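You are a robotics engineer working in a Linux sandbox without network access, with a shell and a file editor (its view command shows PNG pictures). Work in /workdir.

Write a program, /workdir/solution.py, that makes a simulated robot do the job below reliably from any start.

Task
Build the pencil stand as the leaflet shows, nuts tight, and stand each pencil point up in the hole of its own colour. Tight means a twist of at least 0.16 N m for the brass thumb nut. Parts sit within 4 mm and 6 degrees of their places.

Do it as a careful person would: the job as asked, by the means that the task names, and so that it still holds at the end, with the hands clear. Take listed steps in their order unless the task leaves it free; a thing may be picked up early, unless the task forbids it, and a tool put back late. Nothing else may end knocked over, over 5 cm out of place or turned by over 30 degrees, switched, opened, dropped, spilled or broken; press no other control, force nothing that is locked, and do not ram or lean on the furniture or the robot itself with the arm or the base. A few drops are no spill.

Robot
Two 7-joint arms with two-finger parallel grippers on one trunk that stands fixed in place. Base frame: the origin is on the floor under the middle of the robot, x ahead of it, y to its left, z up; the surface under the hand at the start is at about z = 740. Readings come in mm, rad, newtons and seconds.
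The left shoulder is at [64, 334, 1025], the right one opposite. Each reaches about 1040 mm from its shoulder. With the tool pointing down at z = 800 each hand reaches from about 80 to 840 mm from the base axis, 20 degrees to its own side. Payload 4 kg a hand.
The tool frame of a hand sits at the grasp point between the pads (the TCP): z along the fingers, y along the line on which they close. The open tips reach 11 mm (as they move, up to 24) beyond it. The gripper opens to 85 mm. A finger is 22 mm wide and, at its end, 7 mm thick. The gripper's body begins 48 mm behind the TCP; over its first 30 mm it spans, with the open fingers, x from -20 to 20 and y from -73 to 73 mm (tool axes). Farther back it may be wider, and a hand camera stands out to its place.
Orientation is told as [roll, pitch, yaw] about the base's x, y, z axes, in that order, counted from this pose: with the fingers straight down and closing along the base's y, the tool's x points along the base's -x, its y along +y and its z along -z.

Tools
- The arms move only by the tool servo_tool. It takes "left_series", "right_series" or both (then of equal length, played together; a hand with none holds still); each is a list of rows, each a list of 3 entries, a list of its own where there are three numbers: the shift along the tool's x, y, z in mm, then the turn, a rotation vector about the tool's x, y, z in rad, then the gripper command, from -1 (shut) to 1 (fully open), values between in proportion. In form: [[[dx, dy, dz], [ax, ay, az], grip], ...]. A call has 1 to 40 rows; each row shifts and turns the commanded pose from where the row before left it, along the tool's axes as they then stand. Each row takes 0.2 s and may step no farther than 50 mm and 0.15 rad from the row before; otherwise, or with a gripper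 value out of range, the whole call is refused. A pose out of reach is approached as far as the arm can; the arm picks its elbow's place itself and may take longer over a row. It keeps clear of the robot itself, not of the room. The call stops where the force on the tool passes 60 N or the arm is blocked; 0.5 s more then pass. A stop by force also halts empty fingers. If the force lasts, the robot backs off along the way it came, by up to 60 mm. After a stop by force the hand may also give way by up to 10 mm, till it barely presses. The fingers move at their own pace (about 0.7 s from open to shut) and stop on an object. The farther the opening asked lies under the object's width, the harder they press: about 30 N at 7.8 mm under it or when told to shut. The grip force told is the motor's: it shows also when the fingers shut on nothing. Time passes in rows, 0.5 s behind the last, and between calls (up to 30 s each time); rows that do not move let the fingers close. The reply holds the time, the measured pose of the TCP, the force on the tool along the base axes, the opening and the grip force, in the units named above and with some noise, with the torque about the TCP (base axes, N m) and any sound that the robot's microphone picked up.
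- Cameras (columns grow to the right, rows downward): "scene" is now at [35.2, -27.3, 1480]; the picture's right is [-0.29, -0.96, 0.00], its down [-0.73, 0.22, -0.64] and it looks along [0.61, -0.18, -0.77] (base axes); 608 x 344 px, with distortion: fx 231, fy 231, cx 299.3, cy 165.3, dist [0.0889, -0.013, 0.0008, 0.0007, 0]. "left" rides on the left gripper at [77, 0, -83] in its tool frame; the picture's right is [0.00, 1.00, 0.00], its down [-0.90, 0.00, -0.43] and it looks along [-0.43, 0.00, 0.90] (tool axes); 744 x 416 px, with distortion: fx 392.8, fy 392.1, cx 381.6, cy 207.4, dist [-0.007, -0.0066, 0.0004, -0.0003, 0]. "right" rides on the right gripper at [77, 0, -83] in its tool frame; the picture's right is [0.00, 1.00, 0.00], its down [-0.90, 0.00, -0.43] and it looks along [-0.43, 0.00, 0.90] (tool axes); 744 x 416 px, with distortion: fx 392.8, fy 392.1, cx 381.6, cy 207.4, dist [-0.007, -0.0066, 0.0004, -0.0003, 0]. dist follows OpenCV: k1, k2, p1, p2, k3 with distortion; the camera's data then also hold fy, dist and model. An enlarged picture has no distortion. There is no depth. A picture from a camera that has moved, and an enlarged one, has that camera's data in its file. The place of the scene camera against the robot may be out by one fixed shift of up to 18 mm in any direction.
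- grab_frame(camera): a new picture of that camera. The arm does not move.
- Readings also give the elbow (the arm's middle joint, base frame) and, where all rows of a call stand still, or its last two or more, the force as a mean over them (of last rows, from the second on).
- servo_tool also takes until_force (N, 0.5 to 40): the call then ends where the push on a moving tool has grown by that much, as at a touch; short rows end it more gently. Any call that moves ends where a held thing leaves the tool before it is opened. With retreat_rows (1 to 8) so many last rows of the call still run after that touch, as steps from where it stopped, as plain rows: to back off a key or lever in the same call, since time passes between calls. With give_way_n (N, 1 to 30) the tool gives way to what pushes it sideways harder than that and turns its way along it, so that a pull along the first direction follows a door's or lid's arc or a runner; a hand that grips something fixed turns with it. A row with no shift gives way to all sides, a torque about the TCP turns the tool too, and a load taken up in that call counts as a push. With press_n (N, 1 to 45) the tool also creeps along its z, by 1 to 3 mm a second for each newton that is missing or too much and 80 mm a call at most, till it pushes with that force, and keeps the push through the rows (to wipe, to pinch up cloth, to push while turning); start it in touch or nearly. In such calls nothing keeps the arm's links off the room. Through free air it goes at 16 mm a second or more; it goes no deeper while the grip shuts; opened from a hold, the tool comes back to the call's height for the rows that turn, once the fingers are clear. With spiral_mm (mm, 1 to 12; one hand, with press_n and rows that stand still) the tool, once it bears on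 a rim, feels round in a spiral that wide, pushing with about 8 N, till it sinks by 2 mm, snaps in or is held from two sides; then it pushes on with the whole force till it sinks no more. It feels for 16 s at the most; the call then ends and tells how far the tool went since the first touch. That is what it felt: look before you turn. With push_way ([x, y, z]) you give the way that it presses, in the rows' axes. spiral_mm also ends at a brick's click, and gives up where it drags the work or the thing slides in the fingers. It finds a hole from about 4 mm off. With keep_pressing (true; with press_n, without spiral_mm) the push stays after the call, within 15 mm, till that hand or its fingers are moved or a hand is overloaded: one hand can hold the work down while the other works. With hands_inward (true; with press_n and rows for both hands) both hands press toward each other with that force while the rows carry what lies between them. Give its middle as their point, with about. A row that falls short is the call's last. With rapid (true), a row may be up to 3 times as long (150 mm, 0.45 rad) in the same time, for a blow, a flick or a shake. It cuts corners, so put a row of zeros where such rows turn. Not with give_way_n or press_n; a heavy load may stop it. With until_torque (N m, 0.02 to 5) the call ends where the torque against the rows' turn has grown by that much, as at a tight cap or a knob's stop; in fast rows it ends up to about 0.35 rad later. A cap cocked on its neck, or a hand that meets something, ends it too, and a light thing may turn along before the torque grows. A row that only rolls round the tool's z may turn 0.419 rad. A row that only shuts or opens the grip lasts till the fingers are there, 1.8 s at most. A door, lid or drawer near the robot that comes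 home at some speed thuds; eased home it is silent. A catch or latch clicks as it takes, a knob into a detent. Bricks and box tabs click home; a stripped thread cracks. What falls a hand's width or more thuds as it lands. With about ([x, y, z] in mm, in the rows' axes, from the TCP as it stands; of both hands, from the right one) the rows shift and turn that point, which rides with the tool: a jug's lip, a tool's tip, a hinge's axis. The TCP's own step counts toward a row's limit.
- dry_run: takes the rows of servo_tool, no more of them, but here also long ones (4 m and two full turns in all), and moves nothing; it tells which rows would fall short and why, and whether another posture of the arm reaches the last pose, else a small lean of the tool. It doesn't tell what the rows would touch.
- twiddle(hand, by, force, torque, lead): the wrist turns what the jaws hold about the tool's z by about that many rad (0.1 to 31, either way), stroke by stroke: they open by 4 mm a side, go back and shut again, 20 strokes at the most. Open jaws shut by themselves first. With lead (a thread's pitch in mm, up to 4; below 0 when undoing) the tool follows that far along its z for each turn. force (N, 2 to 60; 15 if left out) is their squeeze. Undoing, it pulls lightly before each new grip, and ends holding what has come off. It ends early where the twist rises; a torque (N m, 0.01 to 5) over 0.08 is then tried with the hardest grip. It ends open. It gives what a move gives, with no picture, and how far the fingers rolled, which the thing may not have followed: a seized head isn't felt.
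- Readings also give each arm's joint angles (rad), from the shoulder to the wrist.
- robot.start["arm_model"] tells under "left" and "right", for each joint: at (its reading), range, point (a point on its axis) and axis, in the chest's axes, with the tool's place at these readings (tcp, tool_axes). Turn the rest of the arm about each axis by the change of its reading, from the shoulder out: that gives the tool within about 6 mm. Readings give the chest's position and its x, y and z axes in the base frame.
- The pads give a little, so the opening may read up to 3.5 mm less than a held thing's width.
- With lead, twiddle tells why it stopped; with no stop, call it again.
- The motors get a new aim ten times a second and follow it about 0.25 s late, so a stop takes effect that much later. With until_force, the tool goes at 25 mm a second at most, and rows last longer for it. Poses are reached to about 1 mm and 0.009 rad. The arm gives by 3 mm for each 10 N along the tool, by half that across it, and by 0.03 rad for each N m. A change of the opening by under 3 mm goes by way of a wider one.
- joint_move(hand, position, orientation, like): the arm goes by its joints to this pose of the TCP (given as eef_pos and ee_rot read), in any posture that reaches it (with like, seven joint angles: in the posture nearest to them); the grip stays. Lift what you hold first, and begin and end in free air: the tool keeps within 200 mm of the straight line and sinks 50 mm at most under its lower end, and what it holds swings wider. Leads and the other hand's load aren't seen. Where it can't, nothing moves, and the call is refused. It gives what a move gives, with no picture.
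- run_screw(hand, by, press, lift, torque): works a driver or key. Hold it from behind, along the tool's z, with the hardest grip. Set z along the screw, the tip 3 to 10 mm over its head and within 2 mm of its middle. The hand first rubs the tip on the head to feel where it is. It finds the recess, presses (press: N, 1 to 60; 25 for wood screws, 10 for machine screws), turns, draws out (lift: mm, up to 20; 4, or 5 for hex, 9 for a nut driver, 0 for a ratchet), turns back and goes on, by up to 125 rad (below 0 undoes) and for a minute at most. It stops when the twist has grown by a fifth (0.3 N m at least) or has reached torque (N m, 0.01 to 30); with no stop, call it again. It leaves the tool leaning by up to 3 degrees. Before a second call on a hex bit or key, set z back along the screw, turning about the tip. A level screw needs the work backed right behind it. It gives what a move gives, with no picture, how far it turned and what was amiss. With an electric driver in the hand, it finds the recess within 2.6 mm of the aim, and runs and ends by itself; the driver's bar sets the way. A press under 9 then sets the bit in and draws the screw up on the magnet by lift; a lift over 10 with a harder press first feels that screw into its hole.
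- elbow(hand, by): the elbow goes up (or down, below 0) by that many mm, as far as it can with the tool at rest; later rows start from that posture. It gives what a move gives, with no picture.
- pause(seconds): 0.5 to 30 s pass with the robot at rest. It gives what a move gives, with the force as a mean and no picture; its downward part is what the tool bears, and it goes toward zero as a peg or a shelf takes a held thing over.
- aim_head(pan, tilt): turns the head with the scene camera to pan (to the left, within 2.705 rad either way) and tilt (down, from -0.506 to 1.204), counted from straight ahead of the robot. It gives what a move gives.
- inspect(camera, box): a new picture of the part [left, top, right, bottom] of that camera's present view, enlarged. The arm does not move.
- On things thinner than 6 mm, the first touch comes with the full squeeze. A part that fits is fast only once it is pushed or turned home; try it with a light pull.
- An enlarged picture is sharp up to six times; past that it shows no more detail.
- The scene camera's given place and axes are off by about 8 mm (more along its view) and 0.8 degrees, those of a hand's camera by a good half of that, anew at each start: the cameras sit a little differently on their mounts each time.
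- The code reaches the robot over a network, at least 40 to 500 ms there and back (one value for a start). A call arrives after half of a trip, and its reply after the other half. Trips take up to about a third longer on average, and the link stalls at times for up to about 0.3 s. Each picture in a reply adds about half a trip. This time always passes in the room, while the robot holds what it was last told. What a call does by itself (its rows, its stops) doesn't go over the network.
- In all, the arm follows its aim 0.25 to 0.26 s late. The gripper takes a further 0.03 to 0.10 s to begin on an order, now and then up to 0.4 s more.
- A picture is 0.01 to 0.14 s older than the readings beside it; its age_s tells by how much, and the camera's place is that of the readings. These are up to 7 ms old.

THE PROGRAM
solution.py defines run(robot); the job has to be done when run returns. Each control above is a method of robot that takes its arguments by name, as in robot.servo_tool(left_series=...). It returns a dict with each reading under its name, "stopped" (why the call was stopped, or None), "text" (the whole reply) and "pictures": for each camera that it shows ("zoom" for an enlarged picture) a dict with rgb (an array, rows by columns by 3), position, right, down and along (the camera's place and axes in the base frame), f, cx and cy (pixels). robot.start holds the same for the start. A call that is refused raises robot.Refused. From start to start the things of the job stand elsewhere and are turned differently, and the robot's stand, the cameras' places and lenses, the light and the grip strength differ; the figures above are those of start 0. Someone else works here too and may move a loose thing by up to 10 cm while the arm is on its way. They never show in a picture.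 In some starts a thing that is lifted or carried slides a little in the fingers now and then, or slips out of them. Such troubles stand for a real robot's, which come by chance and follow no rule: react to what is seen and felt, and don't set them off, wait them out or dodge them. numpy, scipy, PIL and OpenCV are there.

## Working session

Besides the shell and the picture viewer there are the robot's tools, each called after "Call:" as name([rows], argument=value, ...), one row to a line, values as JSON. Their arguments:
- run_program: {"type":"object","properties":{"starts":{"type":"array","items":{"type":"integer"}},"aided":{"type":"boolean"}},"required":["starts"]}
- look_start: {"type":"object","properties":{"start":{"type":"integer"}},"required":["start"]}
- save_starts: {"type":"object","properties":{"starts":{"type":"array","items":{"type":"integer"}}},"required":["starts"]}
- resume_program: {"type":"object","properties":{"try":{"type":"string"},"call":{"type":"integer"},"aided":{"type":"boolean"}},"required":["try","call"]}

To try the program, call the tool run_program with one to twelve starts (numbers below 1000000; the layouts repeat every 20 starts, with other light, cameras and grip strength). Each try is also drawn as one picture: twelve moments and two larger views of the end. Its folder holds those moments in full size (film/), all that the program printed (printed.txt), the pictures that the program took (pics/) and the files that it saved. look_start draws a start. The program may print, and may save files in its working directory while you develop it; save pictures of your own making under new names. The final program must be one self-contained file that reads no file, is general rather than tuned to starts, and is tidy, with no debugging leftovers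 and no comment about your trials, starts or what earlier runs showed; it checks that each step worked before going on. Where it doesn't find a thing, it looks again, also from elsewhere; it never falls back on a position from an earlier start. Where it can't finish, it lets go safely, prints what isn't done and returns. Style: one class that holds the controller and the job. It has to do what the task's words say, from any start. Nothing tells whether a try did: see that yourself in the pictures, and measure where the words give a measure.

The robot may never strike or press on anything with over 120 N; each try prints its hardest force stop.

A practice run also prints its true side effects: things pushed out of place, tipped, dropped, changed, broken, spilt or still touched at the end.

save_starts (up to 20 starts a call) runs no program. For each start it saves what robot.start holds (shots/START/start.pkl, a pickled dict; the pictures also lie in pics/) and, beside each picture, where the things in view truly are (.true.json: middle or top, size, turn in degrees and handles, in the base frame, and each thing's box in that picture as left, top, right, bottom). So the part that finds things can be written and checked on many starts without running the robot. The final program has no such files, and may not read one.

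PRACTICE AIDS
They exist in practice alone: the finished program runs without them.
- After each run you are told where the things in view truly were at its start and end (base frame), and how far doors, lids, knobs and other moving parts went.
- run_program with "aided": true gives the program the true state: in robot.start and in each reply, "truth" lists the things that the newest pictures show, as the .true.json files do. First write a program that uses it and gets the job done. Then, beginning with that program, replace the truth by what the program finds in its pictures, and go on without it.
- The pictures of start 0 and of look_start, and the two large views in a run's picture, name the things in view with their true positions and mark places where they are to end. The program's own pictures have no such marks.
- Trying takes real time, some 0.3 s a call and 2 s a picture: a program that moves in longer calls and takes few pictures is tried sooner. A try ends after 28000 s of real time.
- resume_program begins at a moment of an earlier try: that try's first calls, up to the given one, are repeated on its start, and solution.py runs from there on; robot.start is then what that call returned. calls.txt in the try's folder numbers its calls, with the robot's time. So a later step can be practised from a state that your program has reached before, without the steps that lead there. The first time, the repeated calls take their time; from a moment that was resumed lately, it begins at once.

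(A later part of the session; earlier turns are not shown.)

```bash
cd /workdir && cat dev/p6_parts.py
```

```text
    # Handling parts

    def placing(self, held, goals, points, margin=0.0):
        """The easiest free pose of the right hand that sets what it holds on one of the goals."""
        shoulder, gap = self.shoulder["right"], WIDTH[held.kind] + 8
        options = [(strain(shoulder, p, R) + goal.cost, p, R, goal) for goal in goals for p, R in poses_for(held, goal)
                   if R[2, 2] < -0.4 and (goal.drop == 0 or held.kind != "nut" or R[2, 2] < -0.999)]
        for _, p, R, goal in sorted(options, key=itemgetter(0)):
            if (all(self.reaches("right", q, R, 5 + margin) for q in (p, p + (goal.drop + 15) * UP))
                    and lowest(p, R, gap) > TABLE - 2 + margin and clearance(points, p, R, gap) > 0.5):
                return p, R, goal
        return None

    def gripping(self, part, goals):
        """The easiest grip on the part that also lets the hand set it on one of the goals."""
        shoulder, things = self.shoulder["right"], self.obstacles(but=part)
        options = sorted(((cost + strain(shoulder, p, R) / 2, p, R, top) for cost, p, R, top in grips_on(part)
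                          if lowest(p, R, WIDTH[part.kind]) > self.floor() + 0.5 and self.reaches("right", p, R, 7)),
                         key=itemgetter(0))
        hopeless = set()
        for spare, room in ((12, 6), (7, 1.5)):
            gap = WIDTH[part.kind] + spare
            for _, p, R, top in options:
                held = in_tool(top, p, R)
                key = tuple(np.round(np.r_[held.at, 50 * held.axis, 50 * getattr(held, "red", UP)]))
                if key in hopeless or clearance(self.ground(), p, R, gap) < 1.2 or any(
                        clearance(things, p - back * R[:, 2], R, gap) < room for back in (0, 15, 35)):
                    continue
                if self.placing(held, goals, things, 3):
                    return p, R, gap, top
                hopeless.add(key)
        return None

    def rests_for(self, part):
        """Ways to set the part down in a free place: upright; lying, ready to be stood up; upside down."""
        things = self.obstacles(but=part)
        points = np.vstack([things, self.ground(), self.not_bare])
        grid = floor_plan(np.array([490, -240, TABLE]), (140, 320), 20.0).reshape(-1, 3)
        free = cKDTree(points[:, :2]).query(grid[:, :2])[0] - (75 if part.kind == "pencil" else RADIUS[part.kind])
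        far = np.linalg.norm((grid - self.shoulder["right"])[:, :2], axis=1)
        cost = 8 * np.maximum(70 - free, 0) + np.abs(far - 520) + 0.2 * np.linalg.norm(grid - part.at, axis=1)
        spot = grid[cost.argmin()]
        if part.kind == "ring":
            return [[part_at("ring", spot + 4 * UP, red=level(rad(a)), drop=0, cost=0) for a in range(0, 360, 30)]]
        if part.kind == "pencil":
            return [[part_at("pencil", spot + (10 + 88 * rise) * UP, level(rad(a)) + rise * UP, drop=0, cost=100 * rise)
                     for a in range(0, 360, 30) for rise in (0, 0.55)]]

        def handy(spot, heading):
            poses = [(spot + 12 * UP - 25 * R[:, 2], R) for R in (tool_axes(heading, rad(55)), tool_axes(heading, rad(-35)))]
            return all(self.reaches("right", p, R, 15) and clearance(things, p, R, WIDTH[part.kind] + 12) > 8 for p, R in poses)

        options = ((spot, [a for a in np.radians(range(0, 360, 20)) if handy(spot, a)]) for spot in grid[cost.argsort()[:60]])
        spot, headings = next(filter(itemgetter(1), options), (spot, np.radians(range(0, 360, 45))))
        return [[standing_on(part.kind, spot, drop=0, cost=0)],
                [part_at(part.kind, spot + (RADIUS[part.kind] + 1) * UP, -level(a), drop=0, cost=0) for a in headings],
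                [part_at(part.kind, spot + LENGTH[part.kind] / 2 * UP, -UP, drop=0, cost=50)]]

    def pick(self, part, p, R, gap, top):
        """Takes the part with the right hand and lifts it."""
        self.gap["right"] = gap
        self.travel(right=(p - 35 * R[:, 2], R))
        view = self.look("right", part.at, math.hypot(RADIUS[part.kind], LENGTH[part.kind] / 2) + 10)
        seen, share = fit_part([view], top, (2, 2, 0.01), 1e-4, (2, 1, 0.6))
        log("SEEN", seen, share, seen.at - part.at, *([colour_gap(lacquer_of([view], seen), part.lacquer, 0.15), fit_ends([view], altered(seen, lacquer=lacquer_of([view], seen)), 20)] if part.kind == "pencil" else []))
        if part.kind == "pencil":
            seen.at -= part.axis * ((seen.at - part.at) @ part.axis)
        if share < 0.25 or norm(seen.at - part.at) > 3:
            if norm(part.at - self.doubted) > 2:
                self.doubted = part.at
                raise RuntimeError(f"the {part.kind} has moved")
            seen = top
        p = p + (seen.at - part.at) / 2
        self.settle("right", p - 25 * R[:, 2], R)
        if self.feel("right", p - self.aim["right"][0], 6) and norm(p - self.pose("right")[0]) > (4.8 if part.kind == "pencil" else 2.5):
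            q, R = self.pose("right")
            self.felt = np.vstack([self.felt] + [q + R @ [x, side * (gap / 2 + 4), fingertip(gap)] for x in (-6, 6) for side in (-1, 1)])
            self.withdraw("right", gap)
            raise RuntimeError(f"a finger touched something beside the {part.kind}")
        if not -4 < self.grip("right", 0) - WIDTH[part.kind] < 2:
            self.withdraw("right", gap)
            raise RuntimeError(f"the fingers did not close on the {part.kind}")
        held = in_tool(altered(seen, at=(seen.at + part.at) / 2), *self.pose("right"))
        held.at[1] = math.copysign(44, held.at[1]) if part.kind == "ring" else 0
        self.held["right"] = held
        self.forget(part)
        self.shift("right", 25 * UP)
        log("HELD", held)

    def set_down(self, goals):
        way = self.placing(self.held["right"], goals, self.obstacles())
        if not way:
            self.felt = np.vstack([self.felt, surface(goals[0])])
            raise RuntimeError(f"the {goals[0].kind} cannot be set down there in this grip")
        p, R, goal = way
        self.travel(right=(p + 40 * UP, R))
        if self.feel("right", -52 * UP, 3, 3.0) and self.load("right").at[2] > goal.at[2] + 11:
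            self.felt = np.vstack([self.felt, surface(goal)])
            self.shift("right", 30 * UP)
            raise RuntimeError(f"something lies where the {goal.kind} was to be set down")
        self.loose.append(goal)
        self.withdraw("right", WIDTH[goal.kind] + 8)
        return goal

    def set_aside(self, part, make_room=True):
        """Sets the part down in a free place and returns it there; if it is hemmed in, its neighbour goes instead."""
        for rests in self.rests_for(part):
            grip = self.gripping(part, rests)
            if grip:
                self.pick(part, *grip)
                return self.set_down(rests)
        neighbours = [other for other in self.loose if other is not part and distance_to(other, part.at) < 130]
        if not (make_room and neighbours):
            raise RuntimeError(f"the {part.kind} cannot be gripped where it is")
        neighbour = min(neighbours, key=lambda other: distance_to(other, part.at + 50 * UP))
        self.examine(neighbour)
        self.set_aside(neighbour, make_room=False)
        return part

    def clear_base(self):
        """Sets aside the loose parts that lean over the base."""
        def in_the_way(part):
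            points = surface(part) - self.base[:3]
            return np.any((np.hypot(*points.T[:2]) < RADIUS["base"] - 3) & (points[:, 2] > 0))

        for _ in range(5):
            part = next(filter(in_the_way, self.loose), None)
            if part is None:
                return
            self.examine(part)
            self.set_aside(part)
            self.find_stand()

    def fetch(self, kind, goals):
        """Gets a part of this kind into the right hand, in a grip that suits one of the goals."""
        parts = [part for part in self.loose if part.kind == kind]
        if not parts:
            raise RuntimeError(f"no {kind} is to be seen")
        part = min(parts, key=lambda part: norm(part.at - self.base[:3]))
        for _ in range(6):
            self.examine(part)
            grip = self.gripping(part, goals)
            if grip:
                return self.pick(part, *grip)
            part = self.set_aside(part)
        raise RuntimeError(f"the {kind} cannot be brought upright")

    def seats(self, kind, k):
        """Where the k-th part of this kind belongs, and through what drop it gets there."""
        centre, foot = self.base[:3], studs_of(self.base)[k % 3]
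        if kind == "ring":
            near = unit(self.shoulder["right"] - centre)
            reds = [level(self.base[3] + rad(a)) for a in (0, 120, 240)]
            return [part_at(kind, centre + 54 * UP, red=red, drop=16, cost=-30 * red @ near) for red in reds]
        at, drop = {"spacer": (foot, 66), "nut": (foot + 58 * UP, 8), "cup": (centre, 58)}[kind]
        return [standing_on(kind, at, drop=drop, cost=0)]

    def seating(self, kind, k):
        """The pose of the right hand that seats its load; with a nut it is rolled back, ready to turn."""
        held = self.held["right"]
        way = self.placing(held, self.seats(kind, k), self.obstacles())
        if not way:
            raise RuntimeError(f"the {kind} cannot be seated in this grip")
        p, R, goal = way
        if kind == "nut":
            R = R @ turn([0, 0, -1.2 - roll_of(self.shoulder["right"], p, R)])
        return goal.at - R @ held.at, R, goal

    def hover(self, kind, k, nudge=(0, 0)):
        """Brings the load just over its seat, checking from there where the stand is; returns the seat."""
        for _ in range(3):
            p, R, goal = self.seating(kind, k)
            self.travel(right=(p + (goal.drop + 12) * UP, R))
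            if kind == "ring" or self.check_stand():
                p, R, goal = self.seating(kind, k)
                self.settle("right", p + np.r_[nudge, goal.drop + 4.5], R, end_of(self.held["right"], -1))
                log("ABOVE", self.load("right").at - goal.at)
                return goal
        raise RuntimeError("the stand does not show clearly")

    def insert(self, kind, k):
        """Lowers the load onto its seat, feeling round for the way wherever it catches, and lets go."""
        goal = self.hover(kind, k)

        def left():
            return self.load("right").at[2] - goal.at[2]

        for width in (0, 2, 2, 4, 2, 4):
            if width:
                down = self.aim["right"][1].T @ -UP
                self.play({"right": [self.aim["right"]]}, press_n=8, spiral_mm=width, push_way=down.round(4).tolist())
            touched = self.feel("right", -(left() + 8) * UP, 6, 2.0)
            log("TOUCH", self.load("right").at - goal.at)
            if not touched or left() < -3.5:
                break
            if left() < (10 if kind != "ring" else 5.2 if width else 3):
                self.built.append(goal)
                return self.withdraw("right", WIDTH[kind] + 8)
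        self.shift("right", (goal.drop + 12 - left()) * UP)
        raise RuntimeError(f"the {kind} did not go home")

    def start_thread(self, k):
        """Turns the nut onto the tip of its stud until it holds against a light pull; returns its seat."""
        for nudge in ((0, 0), (0, 0), (1.5, 0), (-1.5, 0), (0, 1.5), (0, -1.5), (0, 0), (-1.2, 1.2), (1.2, -1.2)):
            goal = self.hover("nut", k, nudge)
            self.feel("right", -11 * UP, 4, 1.5)
            log("TOUCH", self.load("right").at - goal.at)
            if self.load("right").at[2] < goal.at[2] + 3:
                self.shift("right", 20 * UP)
                raise RuntimeError("the nut's collar did not meet the stud")
            p, R = self.aim["right"]
            self.play({"right": [(p, R @ turn([0, 0, 0.4 * n])) for n in range(7)]}, press_n=5)
            log("ROLLED", self.load("right").at - goal.at)
            if all(self.feel("right", 4 * UP, 3, 0.8) for _ in range(2)):
                return goal
            self.move("right", (self.aim["right"][0], R), (p + 12 * UP, R))
        raise RuntimeError("the nut did not take its thread")

    def tighten(self, goal):
        """Runs the started nut down its stud until the twist is reached."""
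        nut, rolled = self.held["right"], 0.0
        self.held["right"], self.gap["right"] = None, WIDTH["nut"] + 11
        for _ in range(5):
            self.now = self.robot.twiddle(hand="right", by=31, force=15, torque=NUT_TORQUE, lead=NUT_PITCH)
            self.aim["right"] = self.pose("right")
            rolled += self.now["fingers rolled"]
            high = carried(nut, *self.pose("right")).at[2] - goal.at[2] - max(5.5 - NUT_PITCH * rolled / (2 * math.pi), 0.5)
            log("TWIDDLE", rolled, high)
            if "torque asked for" in (self.now["stopped"] or "") and rolled > 25:
                self.built.append(goal)
                return self.shift("right", 30 * UP, 15)
            if abs(high) > 1.5 or self.now["stopped"]:
                self.grip("right", self.gap["right"])
                self.feel("right", -high * UP, 5, 2.0)
        self.shift("right", 30 * UP, 15)
        raise RuntimeError("the nut did not get tight")

    def fit(self, kind, k):
        """Fetches the k-th part of this kind and fits it to the stand."""
        if not self.count("ring"):
            self.clear_base()
        self.fetch(kind, self.seats(kind, k))
        if kind == "nut":
            self.tighten(self.start_thread(k))
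        else:
            self.insert(kind, k)
        self.check_stand()
```

```bash
cd /workdir && cat dev/p7_pencils.py dev/p8_top.py dev/final_tail.py dev/harness.py dev/tail_full.py dev/tail_flip.py
```

```text
    # Handling pencils. The right hand picks one up, the left turns it upright, and the right takes it by its point.

    def survey_tray(self, colours, swerve):
        """Finds the tray, and lists the pencils of these colours that lie in it."""
        centre = self.tray.mean(0) if len(self.tray) else self.base[:3] - [0, 300, 10]
        self.tray = find_flat(self.scan(centre, 460, swerve), "tray", TABLE + 16, centre, 330)
        if len(self.tray):
            centre = self.tray.mean(0)
            found = find_pencils(self.scan(centre, 340, swerve), centre, np.ptp(self.tray, axis=0)[:2] / 2 + 40)
            self.loose = name_pencils(found, colours, self.loose)
            log("TRAY", centre, np.ptp(self.tray, axis=0), found, self.loose)

    def search_pencil(self, colour, near, swerve):
        """Looks the table over for the pencil of this colour."""
        for centre, views in self.patches(near, swerve):
            found = [p for p in find_pencils(views, centre, 200) if all(distance_to(q, p.at) > 4 for q in self.loose + self.built)]
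            log("PATCH", centre, found)
            for pencil in name_pencils(found, [colour], []):
                heading = math.degrees(bearing(pencil.axis) - bearing(pencil.at - self.shoulder["right"]))
                views = self.look_from("right", pencil.at, 105, (heading + 90, 25, 290), (heading - 90, 25, 290))
                pencil = at_rest(fit_pencil(views, pencil, 4, 0.04, 20))
                log("CLOSE", pencil)
                if pencil.score > 0.3:
                    self.loose.append(pencil)
                    return pencil
        raise RuntimeError(f"the {colour} pencil is not to be seen")

    def locate(self, k, anew, near, swerve):
        """The k-th pencil, as listed or looked for anew."""
        colours = list(PAINTS)[k:]
        self.loose = [part for part in self.loose if hasattr(part, "colour")]
        if anew or all(pencil.colour != colours[0] for pencil in self.loose):
            self.park("left")
            self.survey_tray(colours, swerve)
        return next((p for p in self.loose if p.colour == colours[0]), None) or self.search_pencil(colours[0], near, swerve)

    def meeting(self):
        """The place beside the stand where the hands meet, and the axes of the left and the right hand there."""
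        place = np.array([min(self.base[0] - 132, 410), self.base[1] - 242, TABLE + 110])
        return place, tool_axes(rad(-75), rad(90)), tool_axes(rad(15))

    def pencil_grip(self, pencil):
        """A free pose of the right hand, with its opening, that grips the pencil across."""
        shoulder, things, ground = self.shoulder["right"], self.obstacles(but=pencil), self.ground()
        stand = np.vstack([surface(part) for part in self.built])
        options = []
        for along, side, lean in product(range(-70, 71, 10), (-1, 1), (0, -15, 15, -30, 30)):
            x, pinch = side * pencil.axis, pencil.at + along * pencil.axis
            z = turn(x * rad(lean)) @ unit(x * x[2] - UP)
            p, R = pinch - (fingertip(15) - 7) * z, np.c_[x, np.cross(z, x), z]
            if self.reaches("right", p, R, 7) and lowest(p - 4 * z, R, 12) > TABLE - 1.5:
                cramped = clearance(np.vstack([stand, ground[ground[:, 2] > pinch[2] - 3]]), p, R, 15) < 4
                options.append((abs(along - 8) + 3 * abs(lean) + 150 * cramped + strain(shoulder, p, R), p, R))
        for (gap, room), (_, p, R) in product(((14, 0), (12, 0), (11, -2)), sorted(options, key=itemgetter(0))):
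            if all(clearance(things, p - back * R[:, 2], R, gap) > room for back in (3, 15, 35)):
                return p, R, gap
        raise RuntimeError(f"the {pencil.colour} pencil cannot be gripped where it is")

    def hand_over(self, giver, taker, p, back):
        """The taker goes on to p and grips the pencil; the giver lets go and draws back."""
        if self.feel(taker, p - self.aim[taker][0], 4) and norm(p - self.pose(taker)[0]) > 3:
            self.withdraw(taker, 44, 60)
            raise RuntimeError(f"the {taker} hand touched the pencil too soon")
        pencil, kept, self.held[giver] = self.load(giver), self.held[giver], None
        if self.grip(taker, 0) < 3:
            self.held[giver] = kept
            self.withdraw(taker, 44, 60)
            raise RuntimeError(f"the {taker} hand did not get the pencil")
        held = in_tool(pencil, *self.pose(taker))
        log("HANDED", held)
        self.held[taker] = altered(held, at=held.at * [1, 0, 1], axis=unit(held.axis * [1, 0, 1]))
        self.withdraw(giver, 44, back)

    def turn_upright(self):
        """Changes the right hand's grip from across the pencil to along it, with the point inside the hand."""
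        (place, upright, R), held = self.meeting(), self.held["right"]
        ahead, self.gap["left"] = upright[:, 2], 44.0
        if self.pose("left")[1][2, 2] < -0.5:
            self.travel(right=(place + 100 * ahead, R))
            self.swing_to("left", place - 110 * ahead + 250 * UP, upright @ turn([0, -0.2, 0]), [1.1, 0.5, 0, 1.6, 0, -0.8, 0])
            self.travel(left=(place - 110 * ahead, upright))
        axis, taken = R[:, 0] * np.sign(held.axis[0]), -held.at[0] * held.axis[0]
        taken += -46 if taken > -25 else 46
        place = place + max(taken + 20, 0) * UP + 22 * R[:, 0] * (taken * held.axis[0] > 0)
        p, Q = place - (fingertip(8) - 9) * ahead, np.c_[axis, np.cross(ahead, axis), ahead]
        self.travel(right=(place - taken * axis - R @ held.at, R), left=(p - 95 * ahead, Q))
        self.move("left", (p - 30 * ahead, Q))
        self.hand_over("right", "left", p + self.load("right").at + taken * axis - place, 110 - taken)
        self.move("left", (self.aim["left"][0], upright))
        pencil = self.load("left")
        p = pencil.at + 48 * pencil.axis + fingertip(8) * UP
        self.move("right", (p + 50 * UP, R))
        self.hand_over("left", "right", p, 95)

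    def gauge(self):
        """Shows the pencil to the left hand's camera, and corrects its place in the right hand if it has slid."""
        (place, _, R), held = self.meeting(), self.held["right"]
        self.travel(right=(place - 30 * UP - R @ end_of(held, -1), R))
        seen, share = fit_in_jaws(self.look("left", place + 25 * UP, 80), held, *self.pose("right"))
        log("GAUGE", share, end_of(seen, -1) - end_of(held, -1), end_of(seen, 1) - end_of(held, 1))
        if share > 0.8 and norm(end_of(seen, -1) - end_of(held, -1)) > 1.8:
            self.held["right"] = seen

    def threading(self, hole, R, z):
        """The pose that holds the pencil through the hole with its butt at height z, as upright as the reach allows."""
        shoulder, butt = self.shoulder["right"], end_of(self.held["right"], -1)
        for lean in np.radians(np.arange(0, 10, 0.25)):
            tilt = turn(lean * unit(np.cross(hole - shoulder, UP)))
            p = hole + (z - hole[2]) * tilt[:, 2] - tilt @ R @ butt
            if wrist_distance(shoulder, p, tilt @ R) < 725:
                break
        return p, tilt @ R

    def carry_round(self, k):
        """Carries the pencil round the stand to just above the k-th hole; returns the hand's axes there."""
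        wheel, held = self.wheel()[1], self.held["right"]
        hole, (p0, R0) = holes_of(wheel)[k], self.aim["right"]
        first, last = bearing(p0 - wheel[:3]), bearing(hole - wheel[:3])
        outward = bearing(hole - self.shoulder["right"])
        start = wrap(bearing(R0[:, 0]) - outward)
        end = wrap(last + math.pi / 2 - outward, math.pi)
        sweep, way = wrap(last - first), []
        for s in np.linspace(0, 1, 2 + int(abs(sweep) / 0.5)):
            R = tool_axes(outward + start + s * (end - start))
            R = turn(swing(R @ held.axis, UP)) @ R
            way.append(self.threading(around(wheel[:3], 95, first + s * sweep), R, wheel[2] + 17))
        self.move("right", (np.r_[p0[:2], way[0][0][2]], R0), *way, self.threading(hole, R, wheel[2] + 13))
        return R

    def sink(self, k, R):
        """Lowers the pencil through the k-th hole; tells whether it came to stand in its pocket."""
        top, floor, butt = self.wheel()[1][2], self.base[2], end_of(self.held["right"], -1)
        heights = np.r_[np.arange(top + 4, top - 5, -2), np.linspace(top - 14, floor + 12, 5), np.arange(floor + 4, floor - 22, -2)]
        reached = top
        for nudge in ((0, 0, 0), (0, 0, 0), (1.8, 0, 0), (-1.8, 0, 0), (0, 1.8, 0), (0, -1.8, 0)):
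            hole, start = holes_of(self.wheel()[1])[k] + R @ nudge, min(reached, top) + 6
            p, Q = self.threading(hole, R, start)
            self.settle("right", p, Q, butt)
            log("ABOVE", end_of(self.load("right"), -1) - hole)
            miss = self.aim["right"][0] - p
            path = [self.threading(hole, R, z) for z in heights[heights < start]]
            touched = self.play({"right": [(p + miss, Q) for p, Q in path]}, until_force=4)
            reached = end_of(self.load("right"), -1)[2]
            log("SUNK", end_of(self.load("right"), -1) - hole)
            if touched and reached < floor - POCKET_DEPTH / 2 - 1:
                return True
        self.move("right", self.threading(hole, R, top + 30), stride=15.0)
        return False

    def stand(self, k, pencil):
        """Stands the pencil in the k-th hole."""
        self.pick(pencil, *self.pencil_grip(pencil), pencil)
        self.turn_upright()
        for _ in range(3):
            self.gauge()
            R = self.carry_round(k)
            if self.check_stand() and self.sink(k, R):
                pocket = np.r_[holes_of(self.wheel()[1])[k][:2], self.base[2] - POCKET_DEPTH]
                self.built.append(standing_on("pencil", pocket, colour=pencil.colour, lacquer=pencil.lacquer))
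                self.withdraw("right", 16, 65)
                return
        raise RuntimeError(f"the {pencil.colour} pencil did not go into its pocket")

    # The whole job

    def put_down(self):
        """Sets what the hands hold on the table, and takes the left hand aside."""
        if self.held["left"]:
            self.park("right")
            p, R = self.aim["left"][0], self.meeting()[1] @ turn([0, 0, 0.5])
            self.move("left", (p, R), (p + (TABLE + 15 - lowest(p, R, 44)) * UP, R), stride=25.0)
            self.withdraw("left", 44)
        self.park("left")
        if self.held["right"] and self.flipped("right"):
            self.park("right")
        if self.held["right"]:
            self.set_down(sum(self.rests_for(self.load("right")), []))

    def attempt(self, kind, k, trial):
        """One try at a step; each but the first begins with empty hands and new pictures."""
        near, swerve = self.pose("right")[0], SWERVES[max(trial - 1, 0) % 3]
        if trial:
            self.put_down()
            self.park("right")
            self.gap["right"] = 85.0
        if kind == "base":
            self.take_stock(self.calibrate())
        elif self.count(kind) > k:
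            return
        elif kind == "pencil":
            self.stand(k, self.locate(k, trial > 0, near, swerve))
        else:
            if trial:
                with suppress(RuntimeError):
                    self.find_stand()
                self.park("right")
                self.take_stock(self.overview(swerve))
                log(self.loose)
                self.park("left")
                if all(part.kind != kind for part in self.loose):
                    self.search(kind, near, swerve)
            self.fit(kind, k)

    def persist(self, kind, k):
        """Takes one step of the leaflet, looking anew after each trouble; tells whether it is done."""
        self.felt, self.ghosts, self.missed = np.zeros((0, 3)), [], []
        for trial in range(8):
            try:
                self.attempt(kind, k, trial)
                return True
            except (RuntimeError, self.robot.Refused) as trouble:
                print(f"Trouble with {name_of(kind, k)}: {trouble}.")
        return False

    def look_over(self):
        """Looks at the stand from two sides, and names any pencil that does not show in its hole."""
        views = self.look_from("right", self.base[:3] + 90 * UP, 110, (40, 40, 340), (-40, 40, 340), spins=[0])
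        for pencil in self.built:
            if pencil.kind == "pencil":
                share = max(fit_part([view], pencil, 1, 0.01, (2, 1))[1] for view in views)
                log("LOOK OVER", pencil.colour, share)
                if share < 0.2:
                    print(f"The {pencil.colour} pencil does not show in its hole.")

    def build(self):
        """Works through the leaflet, and ends with both hands empty and aside."""
        undone = list(STEPS)
        while undone and self.persist(*undone[0]):
            undone.pop(0)
        if undone:
            print("Not done: " + ", ".join(name_of(*step) for step in undone) + ".")
        for _ in range(3):
            try:
                self.put_down()
                self.park("right")
                return self.look_over()
            except (RuntimeError, self.robot.Refused) as trouble:
                print(f"Trouble at the end: {trouble}.")


def run(robot):
    PencilStand(robot).build()

import pickle, time, traceback
LOG = open("log.txt", "w")
def log(*a):
    LOG.write(" ".join(str(np.round(x, 2)) if isinstance(x, (np.ndarray, float)) else show(x) for x in a) + "\n"); LOG.flush()
def show(x):
    if isinstance(x, Item) and hasattr(x, "kind"):
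        return "<%s %s %s %s>" % (getattr(x, "colour", "") + x.kind, x.at.round(1), x.axis.round(3), round(getattr(x, "score", 0), 2))
    if isinstance(x, (list, tuple)): return "[" + ", ".join(show(y) for y in x) + "]"
    if isinstance(x, np.ndarray): return str(x.round(2)) if x.size < 7 else "R(z=%s,x=%s)" % (x[:, 2].round(2), x[:, 0].round(2)) if x.shape == (3, 3) else "arr%s" % (x.shape,)
    if isinstance(x, Item): return "view"
    if isinstance(x, float): return "%.2f" % x
    return str(x)[:300]
np.set_printoptions(suppress=True, linewidth=200)
class Spy:
    def __init__(s, robot): s.robot = robot; s.start = robot.start; s.n = 0; s.Refused = robot.Refused; s.truth = {}
    def __getattr__(s, name):
        def call(**k):
            r = getattr(s.robot, name)(**k); s.n += 1
            hands = [h for h in HANDS if h + "_series" in k or k.get("hand") == h]
            opts = {a: (len(b) if "series" in a else b) for a, b in k.items()}
            std = ("eef_pos", "ee_rot", "contact_force", "torque", "grip_width", "finger_force", "joint angles", "elbow", "chest", "head pan", "joints allow", "mean force")
            extra = {a: b for a, b in r.items() if a not in ("text", "pictures", "truth", "time") and not any(t in a for t in std) and b is not None}
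            log("  #%d t=%.1f" % (s.n, r.get("time", 0)), name, opts, *["%s p=%s F=%s T=%s w=%s ff=%s j=%s" % (h, r[h + "_eef_pos"], r[h + "_contact_force"], r[h + "_torque"], r[h + "_grip_width"], r[h + "_finger_force"], np.round(r[h + "_joint angles"], 1).tolist()) for h in hands if h + "_eef_pos" in r], str(extra) if extra else "")
            if name in ("twiddle",) or "spiral_mm" in k: LOG.write("     TEXT " + " | ".join(l for l in r["text"].split("\n") if not l.startswith(("left_", "right_", "chest", "head", "time", "left joints", "right joints")))[:700] + "\n")
            return r
        return call
def trace(names, funcs=()):
    def wrapm(name, f, skip):
        def g(*a, **k):
            if skip: log(">", name, show(a[skip:]), show(list(k.items())) if k else "")
            try: r = f(*a, **k)
            except RuntimeError as e:
                log("!", name, e); raise
            if r is not None: log("<", name, show(r))
            return r
        return g
    for name in names: setattr(PencilStand, name, wrapm(name, getattr(PencilStand, name), 1))
    for name in funcs: globals()[name] = wrapm(name, globals()[name], 0)
def dump(job, name="state.pkl"):
    pickle.dump({k: v for k, v in vars(job).items() if k not in ("robot",)}, open(name, "wb"))

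trace(["examine", "take_stock", "calibrate", "fit", "pick", "gripping", "set_down", "insert", "start_thread", "set_aside", "find_stand", "swing_to", "tighten", "pencil_grip", "hand_over", "turn_upright", "carry_round", "sink", "stand", "locate", "search", "attempt", "put_down", "gauge"], ["find_parts"])
_persist = PencilStand.persist
def persist(self, kind, k):
    r = _persist(self, kind, k)
    dump(self, "state_%d.pkl" % self.robot.n)
    if (kind, k) == ("base", 0): log(self.loose)
    return r
PencilStand.persist = persist
def run(robot):
    job = PencilStand(Spy(robot))
    try:
        job.build()
    except Exception:
        print(traceback.format_exc()); log(traceback.format_exc())
    dump(job); print(len(job.built), job.now["time"], job.robot.n)

exec(open("/workdir/dev/tail_full.py").read().split("def run(robot)")[0])
def retry(job, kind, k):
    job.felt, job.ghosts = np.zeros((0, 3)), []
    for trial in range(1, 6):
        try:
            job.attempt(kind, k, trial); print("done", kind, trial); return True
        except RuntimeError as e: print("Trouble", kind, e)
def run(robot):
    global collar_down
    job = PencilStand(Spy(robot)); rng = np.random.default_rng(int(robot.start["pictures"]["scene"]["rgb"].sum()))
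    try:
        job.persist("base", 0); job.clear_base()
        print("stock", [p.kind for p in job.loose])
        try:
            honest = collar_down
            nut = min([p for p in job.loose if p.kind == "nut"], key=lambda p: norm(p.at - job.base[:3]))
            collar_down = lambda v, n: altered(n, axis=-honest(v, n).axis)
            for _ in range(4):
                job.examine(nut); print("lie", show(nut))
                if nut.axis[2] > 0.9: break
                nut = job.set_aside(nut)
            collar_down = honest
            for _ in range(5):
                job.examine(nut); print("true", show(nut))
                if nut.axis[2] > 0.9: break
                nut = job.set_aside(nut)
        except RuntimeError as e:
            print("flip trouble", e); collar_down = honest; job.put_down()
        job.examine(nut); job.fetch("nut", job.seats("nut", 0))
        p, R = job.aim["right"]; spot = np.array([rng.uniform(300, 420), rng.uniform(-600, -300), 830]); print("drop at", spot.round())
        job.travel(right=(spot, tool_axes(0))); job.withdraw("right", 40)
        job.park("right"); job.search("nut", np.array([600, -200, 800]), 0); print("found", show(job.loose[-1]))
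        job.park("right")
    except Exception:
        print(traceback.format_exc()); log(traceback.format_exc())
    dump(job); print(len(job.built), job.now["time"], job.robot.n)
```

```bash
cd /workdir && for s in 0 3 9 14; do echo == $s; cat runs/023_start$s/printed.txt; done; grep -n "slipped\|stopped" runs/023_start3/log.txt runs/023_start9/log.txt runs/023_start0/log.txt | cut -c1-330 | head -40; cat dev/lg.py
```

```text
== 0
stock ['ring', 'cup', 'spacer', 'spacer', 'spacer', 'nut', 'nut', 'nut']
lie <nut [ 493.7 -163.8  749.9] [-0. -0. -1.] 0.83>
lie <nut [445.7  20.  752.6] [-0.498  0.867 -0.001] 0.83>
lie <nut [447.6  19.  745.8] [-0.  0.  1.] 0.77>
true <nut [447.3  19.  746.1] [ 0. -0. -1.] 0.81>
true <nut [447.4  20.6 752.6] [-0.513  0.858 -0.   ] 0.87>
true <nut [448.5  20.1 750.1] [0. 0. 1.] 0.78>
drop at [ 412. -569.  830.]
found <nut [448.4  20.1 750.1] [0. 0. 1.] 0.78>
4 469.3 205
== 3
stock ['ring', 'cup', 'spacer', 'spacer', 'spacer', 'nut', 'nut', 'nut']
lie <nut [434.9 -67.6 749.9] [-0. -0. -1.] 0.84>
flip trouble the nut slipped out of the right hand
drop at [ 418. -348.  830.]
found <nut [ 418.9 -346.5  749.6] [-0. -0.  1.] 0.64>
4 177.3 73
== 9
stock ['ring', 'cup', 'spacer', 'spacer', 'spacer', 'nut', 'nut', 'nut']
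lie <nut [ 424.  -207.   749.8] [ 0. -0. -1.] 0.86>
lie <nut [ 432.1 -262.4  752.6] [ 0.179 -0.984  0.007] 0>
lie <nut [ 428.3 -260.7  746.5] [ 0. -0.  1.] 0.77>
true <nut [ 428.3 -260.6  746.1] [-0.  0. -1.] 0.75>
flip trouble the nut slipped out of the right hand
Traceback (most recent call last):
  File "solution.py", line 1829, in run
    job.examine(nut); job.fetch("nut", job.seats("nut", 0))
    ~~~~~~~~~~~^^^^^
  File "solution.py", line 1790, in g
    try: r = f(*a, **k)
             ~^^^^^^^^^
  File "solution.py", line 1236, in examine
    raise RuntimeError(f"the {kind} is not where it was")
RuntimeError: the nut is not where it was

4 198.4 87
== 14
stock ['ring', 'cup', 'spacer', 'spacer', 'spacer', 'nut', 'nut', 'nut']
lie <nut [504.7 -41.3 749.8] [-0.  0. -1.] 0.81>
lie <nut [ 490.5 -439.7  752. ] [0.496 0.868 0.011] 0>
lie <nut [ 488.1 -439.4  745.9] [ 0. -0.  1.] 0>
true <nut [ 488.2 -439.1  745.4] [-0.  0. -1.] 0>
true <nut [ 491.4 -438.1  752. ] [0.495 0.869 0.01 ] 0>
true <nut [ 489.6 -440.   749.4] [-0. -0.  1.] 0>
drop at [ 339. -496.  830.]
found <nut [ 725.4 -593.9  760.8] [ 0.97  -0.061  0.236] 0.13>
4 338.9 148
runs/023_start3/log.txt:83:! pick the nut slipped out of the right hand
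runs/023_start3/log.txt:84:! set_aside the nut slipped out of the right hand
runs/023_start9/log.txt:85:  #39 t=104.3 servo_tool {'until_force': 3, 'right_series': 18} right p=[427.5, -242.6, 769.6] F=[0.1, 0.3, 0.3] T=[-0.03, 0.02, 0.01] w=22.6 ff=41.9 j=[1.4, 1.3, 1.1, 1.9, -0.4, 0.8, -1.6] {'stopped': "stopped in row 16 (right hand): the force on the tool changed by as much as was asked; the commanded
runs/023_start9/log.txt:129:  #57 t=137.7 servo_tool {'until_force': 3, 'right_series': 18} right p=[439.1, -258.3, 766.6] F=[0.4, 0.5, 0.5] T=[0.01, 0.03, 0.0] w=22.0 ff=41.9 j=[0.0, 1.0, -0.3, 1.5, 0.2, 1.2, -0.2] {'stopped': "stopped in row 17 (right hand): the force on the tool changed by as much as was asked; the commanded 
runs/023_start9/log.txt:182:  #79 t=182.9 servo_tool {'right_series': 14} right p=[426.6, -236.9, 808.9] F=[0.7, -0.2, -0.2] T=[0.01, 0.02, 0.0] w=0.0 ff=31.1 j=[0.8, 0.7, 0.2, 1.9, 0.5, 0.9, 0.7] {'stopped': 'stopped in row 14 (right hand): the held thing left the tool; the commanded pose is now the measured one', 'stopped in r
runs/023_start9/log.txt:186:! set_down the nut slipped out of the right hand
runs/023_start9/log.txt:187:! set_aside the nut slipped out of the right hand
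runs/023_start0/log.txt:89:  #41 t=111.0 servo_tool {'until_force': 3, 'right_series': 18} right p=[460.0, 3.2, 763.8] F=[0.3, 0.4, -0.3] T=[0.01, 0.01, 0.0] w=24.0 ff=29.9 j=[-0.3, 1.4, -0.9, 1.4, -0.1, 0.9, 2.0] {'stopped': "stopped in row 16 (right hand): the force on the tool changed by as much as was asked; the commanded po
runs/023_start0/log.txt:129:  #57 t=147.8 servo_tool {'until_force': 3, 'right_series': 18} right p=[458.2, 26.4, 766.3] F=[-0.5, 0.2, 0.3] T=[0.0, -0.02, -0.03] w=22.3 ff=29.4 j=[0.7, 1.3, -0.2, 0.7, 0.2, 1.7, -0.1] {'stopped': "stopped in row 17 (right hand): the force on the tool changed by as much as was asked; the commanded
runs/023_start0/log.txt:182:  #79 t=201.0 servo_tool {'until_force': 3, 'right_series': 18} right p=[460.5, 0.6, 764.8] F=[0.5, -0.4, 0.3] T=[0.0, -0.02, -0.04] w=22.6 ff=29.7 j=[-0.3, 1.4, -1.0, 1.5, 0.2, 0.8, 1.7] {'stopped': "stopped in row 17 (right hand): the force on the tool changed by as much as was asked; the commanded 
runs/023_start0/log.txt:224:  #96 t=238.5 servo_tool {'until_force': 3, 'right_series': 18} right p=[459.7, 28.2, 768.6] F=[0.0, -0.7, 0.3] T=[0.01, -0.02, 0.0] w=21.9 ff=30.1 j=[0.7, 1.3, -0.2, 0.7, 0.2, 1.7, -0.1] {'stopped': "stopped in row 16 (right hand): the force on the tool changed by as much as was asked; the commanded 
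runs/023_start0/log.txt:386:  #177 t=401.4 servo_tool {'right_series': 21} right p=[474.3, -735.3, 1056.8] F=[-0.3, 0.0, 0.1] T=[0.03, 0.0, 0.02] w=85.0 ff=0.2 j=[1.8, -0.8, 2.5, 0.9, -0.1, 1.6, 0.8] {'stopped': 'stopped in row 21 (right hand): the force on the tool passed its limit at 60 N (the readings are from after the stop)
runs/023_start0/log.txt:389:  #178 t=402.5 servo_tool {'right_series': 4} right p=[472.5, -731.6, 1058.0] F=[0.1, 0.6, 0.0] T=[0.01, 0.01, 0.0] w=85.0 ff=0.1 j=[1.8, -0.8, 2.5, 0.9, -0.1, 1.6, 0.8] {'stopped': 'stopped in row 2 (right hand): the arm was blocked (forearm on something outside); the commanded pose is now the measur
import sys,re
# compact log view: lg.py run [from] [to] [regex]
L=open(sys.argv[1]+'/log.txt').read().split('\n')
a=int(sys.argv[2]) if len(sys.argv)>2 else 0; b=int(sys.argv[3]) if len(sys.argv)>3 else 10**9
n=0
for l in L:
    m=re.match(r'\s+#(\d+)',l)
    if m: n=int(m[1])
    if not a<=n<=b: continue
    if len(sys.argv)>4 and not re.search(sys.argv[4],l): continue
    if l.startswith('      miss') and not (len(sys.argv)>4 and 'miss' in sys.argv[4]): continue
    l=re.sub(r"stopped in row (\d+) \((\w)\w+ hand\): ([^;]*);.*",r"STOP\1\2 \3",l).replace('the force on the tool changed by as much as was asked','force')
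    l=re.sub(r"\{'[\d.]+ times; it has[^}]*\}",'',l); l=re.sub(r" T=\[[^\]]*\]",'',l) if 'twiddle' not in l else l
    l=l.replace('servo_tool ','').replace("_series'",'').replace("'",'').replace(', ',',').replace('t=0.0 ','').replace('  ',' ')
    print(l[:420])
```

```bash
cd /workdir && python3 dev/lg.py runs/023_start0 140 205 | cut -c1-260
```

```text
 #140 inspect {camera: right,box: [0,0,744,416]} 
< find_parts [<nut [ 628.4 -576.8 759.4] [0.011 0.177 0.984] 0.14>]
> examine [<nut [ 628.4 -576.8 759.4] [0.011 0.177 0.984] 0.14>] 
 #141 t=329.3 {right: 16} right p=[588.1,-616.9,892.2] F=[-0.4,-0.5,0.1] w=85.0 ff=0.2 j=[-0.1,1.1,1.3,1.3,-1.3,1.6,-1.1] 
 #142 inspect {camera: right,box: [262,101,510,240]} 
 #143 t=332.8 {right: 9} right p=[584.7,-505.6,877.6] F=[0.1,-1.0,-0.8] w=85.0 ff=0.1 j=[0.7,1.2,1.6,1.9,-1.3,0.9,-0.9] 
 #144 inspect {camera: right,box: [256,92,505,231]} 
 #145 t=337.9 {right: 14} right p=[626.6,-520.5,890.3] F=[0.2,0.5,-0.1] w=85.0 ff=0.0 j=[0.1,0.8,0.4,1.3,0.1,1.0,1.8] 
 #146 inspect {camera: right,box: [258,102,508,241]} 
< find_parts []
REFUTED <nut [ 629. -576.8 759. ] [0.087 0.153 0.984] 0.14> 0.18 [] [0.49,0.38,0.47]
! examine the nut is not where it was
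 #147 t=342.7 {right: 15} right p=[596.5,-509.0,1044.1] F=[0.3,-0.1,0.9] w=85.0 ff=0.0 j=[0.0,0.6,1.1,1.5,-1.2,1.4,1.2] 
 #148 inspect {camera: right,box: [0,0,744,416]} 
 #149 t=345.5 {right: 6} right p=[624.9,-342.5,1067.5] F=[-0.1,0.0,0.6] w=85.0 ff=0.1 j=[0.9,0.6,1.4,1.6,-0.7,1.0,0.6] 
 #150 inspect {camera: right,box: [0,0,744,416]} 
< find_parts [<nut [ 682.6 -576.3 760.7] [ 0.252 -0.005 0.968] 0.16>]
> examine [<nut [ 682.6 -576.3 760.7] [ 0.252 -0.005 0.968] 0.16>] 
 #151 t=351.5 {right: 16} right p=[648.6,-609.2,890.4] F=[-0.5,1.0,0.5] w=85.0 ff=0.1 j=[-0.2,1.1,1.2,1.1,-1.3,1.6,-1.3] 
 #152 inspect {camera: right,box: [253,91,510,235]} 
 #153 t=355.1 {right: 9} right p=[633.8,-510.8,879.4] F=[-0.6,0.1,0.3] w=85.0 ff=0.0 j=[0.7,1.2,1.5,1.7,-1.3,0.9,-1.0] 
 #154 inspect {camera: right,box: [256,100,505,239]} 
 #155 t=360.4 {right: 14} right p=[677.1,-524.1,893.2] F=[0.0,0.1,0.5] w=85.0 ff=0.1 j=[-0.0,0.9,0.3,1.1,0.1,1.1,1.8] 
 #156 inspect {camera: right,box: [258,95,510,235]} 
< find_parts []
REFUTED <nut [ 682.8 -574.4 762. ] [0.449 0.081 0.89 ] 0.16> 0.35 [] [0.29,0.29,0.28]
! examine the nut is not where it was
 #157 t=365.0 {right: 16} right p=[542.3,-100.2,1047.8] F=[0.3,0.2,0.0] w=85.0 ff=0.0 j=[0.3,0.4,0.2,1.6,-0.6,1.1,0.6] 
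 #158 inspect {camera: right,box: [0,0,744,416]} 
 #159 t=368.4 {right: 8} right p=[446.1,144.2,1051.5] F=[1.2,-0.1,0.0] w=85.0 ff=0.1 j=[1.4,0.8,0.7,0.9,0.1,1.5,-0.6] 
 #160 inspect {camera: right,box: [0,0,744,416]} 
< find_parts []
 #161 t=372.2 {right: 12} right p=[439.6,-291.1,1039.7] F=[0.7,-0.2,0.2] w=85.0 ff=0.0 j=[0.3,0.4,0.7,1.6,-0.6,1.6,0.7] 
 #162 inspect {camera: right,box: [0,0,744,416]} 
 #163 t=375.4 {right: 8} right p=[375.6,-85.6,1062.1] F=[0.9,-0.1,0.8] w=85.0 ff=0.0 j=[1.5,0.4,0.9,1.5,-0.0,1.5,-0.5] 
 #164 inspect {camera: right,box: [0,0,744,416]} 
< find_parts []
 #165 t=378.5 {right: 8} right p=[597.5,-68.3,1040.4] F=[-0.3,-0.2,-0.6] w=85.0 ff=0.0 j=[0.9,0.4,0.7,1.7,-0.6,0.6,0.0] 
 #166 inspect {camera: right,box: [0,0,744,416]} 
 #167 t=381.4 {right: 7} right p=[573.2,114.5,1046.7] F=[-0.5,-0.3,-0.1] w=85.0 ff=0.0 j=[1.3,0.8,0.9,1.0,-0.1,1.2,-0.4] 
 #168 inspect {camera: right,box: [0,0,744,416]} 
< find_parts []
 #169 t=386.2 {right: 17} right p=[409.4,-537.4,1041.2] F=[-0.4,0.3,-0.8] w=85.0 ff=0.1 j=[-0.2,0.6,1.0,1.4,-0.6,1.8,1.1] 
 #170 inspect {camera: right,box: [0,0,744,416]} 
 #171 t=389.0 {right: 6} right p=[443.9,-286.5,1040.2] F=[-0.2,-0.2,0.9] w=85.0 ff=0.1 j=[1.1,0.6,1.3,1.5,-0.2,1.5,-0.0] 
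 #172 inspect {camera: right,box: [0,0,744,416]} 
< find_parts []
 #173 t=391.9 {right: 7} right p=[440.9,-75.2,1040.1] F=[-0.3,0.4,-1.1] w=85.0 ff=0.1 j=[1.0,0.4,1.0,1.6,-0.8,1.5,0.3] 
 #174 inspect {camera: right,box: [0,0,744,416]} 
 #175 t=395.0 {right: 8} right p=[342.3,146.6,1063.1] F=[1.0,-0.5,0.5] w=85.0 ff=0.1 j=[1.5,0.9,1.0,0.8,-0.4,1.8,-0.5] 
 #176 inspect {camera: right,box: [0,0,744,416]} 
< find_parts []
 #177 t=401.4 {right: 21} right p=[474.3,-735.3,1056.8] F=[-0.3,0.0,0.1] w=85.0 ff=0.2 j=[1.8,-0.8,2.5,0.9,-0.1,1.6,0.8] {stopped: STOP21r the force on the tool passed its limit at 60 N (the readings are from after the stop)
> swing_to [right,[ 500. -550. 1060.],R(z=[ 0.09 0.02 -1. ],x=[0.98 0.17 0.09]),[-0.40,0.45,0,1.30,0,1.30,0]] 
 #178 t=402.5 {right: 4} right p=[472.5,-731.6,1058.0] F=[0.1,0.6,0.0] w=85.0 ff=0.1 j=[1.8,-0.8,2.5,0.9,-0.1,1.6,0.8] {stopped: STOP2r the arm was blocked (forearm on something outside)
 #179 t=411.0 joint_move {hand: right,position: [500.0,-550.0,1060.0],orientation: [0.0,0.0872664625997166,-2.96705972839036],like: [-0.4,0.45,0,1.3,0,1.3,0]} right p=[500.0,-549.7,1060.0] F=[-0.4,0.1,-0.5] w=85.0 ff=0.1 j=[-0.7,0.4,-0.4,1.3,0.1,1.4,0.5] {the 
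 #180 t=413.4 {right: 7} right p=[596.5,-727.0,1044.0] F=[1.0,0.1,1.2] w=85.0 ff=0.1 j=[-1.1,0.9,-0.5,0.8,-0.2,1.4,0.7] {hardest press of base,trunk or arm so far: 43 N,stops so far: 2,the hardest at 60 N}
 #181 inspect {camera: right,box: [0,0,744,416]} 
 #182 t=416.6 {right: 6} right p=[632.8,-487.3,1042.1] F=[-0.4,0.9,0.6] w=85.0 ff=0.1 j=[-0.0,0.4,0.0,1.6,0.6,0.8,-0.5] {hardest press of base,trunk or arm so far: 43 N,stops so far: 2,the hardest at 60 N}
 #183 inspect {camera: right,box: [0,0,744,416]} 
< find_parts [<nut [ 751.8 -588.9 771.6] [-0.271 0.155 0.95 ] 0.22>]
> examine [<nut [ 751.8 -588.9 771.6] [-0.271 0.155 0.95 ] 0.22>] 
 #184 t=422.6 {right: 15} right p=[713.4,-628.8,907.0] F=[0.6,0.1,1.9] w=85.0 ff=0.0 j=[-0.5,1.1,0.5,0.6,-0.8,1.5,-1.6] {hardest press of base,trunk or arm so far: 43 N,stops so far: 2,the hardest at 60 N}
 #185 inspect {camera: right,box: [260,96,507,235]} 
 #186 t=426.0 {right: 9} right p=[704.0,-523.1,888.8] F=[0.0,-0.9,-0.8] w=85.0 ff=0.0 j=[0.4,0.9,1.0,1.5,-0.5,0.6,-1.6] {hardest press of base,trunk or arm so far: 43 N,stops so far: 2,the hardest at 60 N}
 #187 inspect {camera: right,box: [255,97,506,237]} 
 #188 t=431.6 {right: 14} right p=[748.1,-536.3,905.4] F=[1.6,0.4,0.4] w=85.0 ff=0.0 j=[-0.2,1.1,-0.4,0.5,0.7,1.5,1.7] {hardest press of base,trunk or arm so far: 43 N,stops so far: 2,the hardest at 60 N}
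 #189 inspect {camera: right,box: [256,96,505,236]} 
< find_parts []
REFUTED <nut [ 750.5 -588.6 774.1] [-0.232 0.063 0.971] 0.22> 0.24 [] [0.25,0.28,0.20]
! examine the nut is not where it was
 #190 t=437.2 {right: 20} right p=[473.6,127.0,1046.3] F=[0.5,-1.3,0.8] w=85.0 ff=0.0 j=[0.9,0.4,0.1,1.5,0.1,0.7,-1.0] {hardest press of base,trunk or arm so far: 43 N,stops so far: 2,the hardest at 60 N}
 #191 inspect {camera: right,box: [0,0,744,416]} 
 #192 t=440.2 {right: 7} right p=[449.8,260.8,1067.4] F=[-0.3,-0.3,0.5] w=85.0 ff=0.0 j=[1.0,0.8,-0.3,0.6,0.6,1.4,-0.4] {hardest press of base,trunk or arm so far: 43 N,stops so far: 2,the hardest at 60 N}
 #193 inspect {camera: right,box: [0,0,744,416]} 
< find_parts []
 #194 t=443.3 {right: 7} right p=[595.9,141.8,1045.1] F=[0.5,0.2,0.0] w=85.0 ff=0.0 j=[0.8,0.6,0.0,1.2,0.2,0.7,-1.0] {hardest press of base,trunk or arm so far: 43 N,stops so far: 2,the hardest at 60 N}
 #195 inspect {camera: right,box: [0,0,744,416]} 
 #196 t=446.2 {right: 7} right p=[551.7,249.9,1044.5] F=[0.2,0.8,0.6] w=85.0 ff=0.1 j=[0.9,0.8,-0.3,0.8,0.7,1.2,-0.4] {hardest press of base,trunk or arm so far: 43 N,stops so far: 2,the hardest at 60 N}
 #197 inspect {camera: right,box: [0,0,744,416]} 
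< find_parts []
 #198 t=453.1 {right: 23} right p=[372.6,-717.2,1061.4] F=[-0.2,0.7,0.0] w=85.0 ff=0.1 j=[-0.9,0.6,0.3,1.0,-0.4,1.8,1.1] {hardest press of base,trunk or arm so far: 43 N,stops so far: 2,the hardest at 60 N}
 #199 inspect {camera: right,box: [0,0,744,416]} 
 #200 t=456.6 {right: 6} right p=[433.6,-574.9,1059.0] F=[-0.4,0.0,-0.4] w=85.0 ff=0.1 j=[0.1,0.4,0.7,1.5,0.1,1.3,-0.2] {hardest press of base,trunk or arm so far: 43 N,stops so far: 2,the hardest at 60 N}
 #201 inspect {camera: right,box: [0,0,744,416]} 
< find_parts []
 #202 t=462.3 {right: 18} right p=[368.8,151.9,1070.9] F=[0.3,0.6,-0.4] w=85.0 ff=0.2 j=[1.0,0.4,0.1,1.3,-0.2,1.1,-0.9] {hardest press of base,trunk or arm so far: 43 N,stops so far: 2,the hardest at 60 N}
 #203 inspect {camera: right,box: [0,0,744,416]} 
 #204 t=467.9 {right: 17} right p=[499.1,-554.5,1058.7] F=[-0.7,0.2,0.0] w=85.0 ff=0.0 j=[-0.2,0.4,0.5,1.3,-0.3,1.4,0.9] {hardest press of base,trunk or arm so far: 43 N,stops so far: 2,the hardest at 60 N}
 #205 t=469.3 {right: 3} right p=[500.1,-548.1,1058.8] F=[0.9,0.1,-0.3] w=85.0 ff=0.1 j=[-0.2,0.4,0.5,1.4,-0.3,1.4,0.9] {hardest press of base,trunk or arm so far: 43 N,stops so far: 2,the hardest at 60 N}
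```

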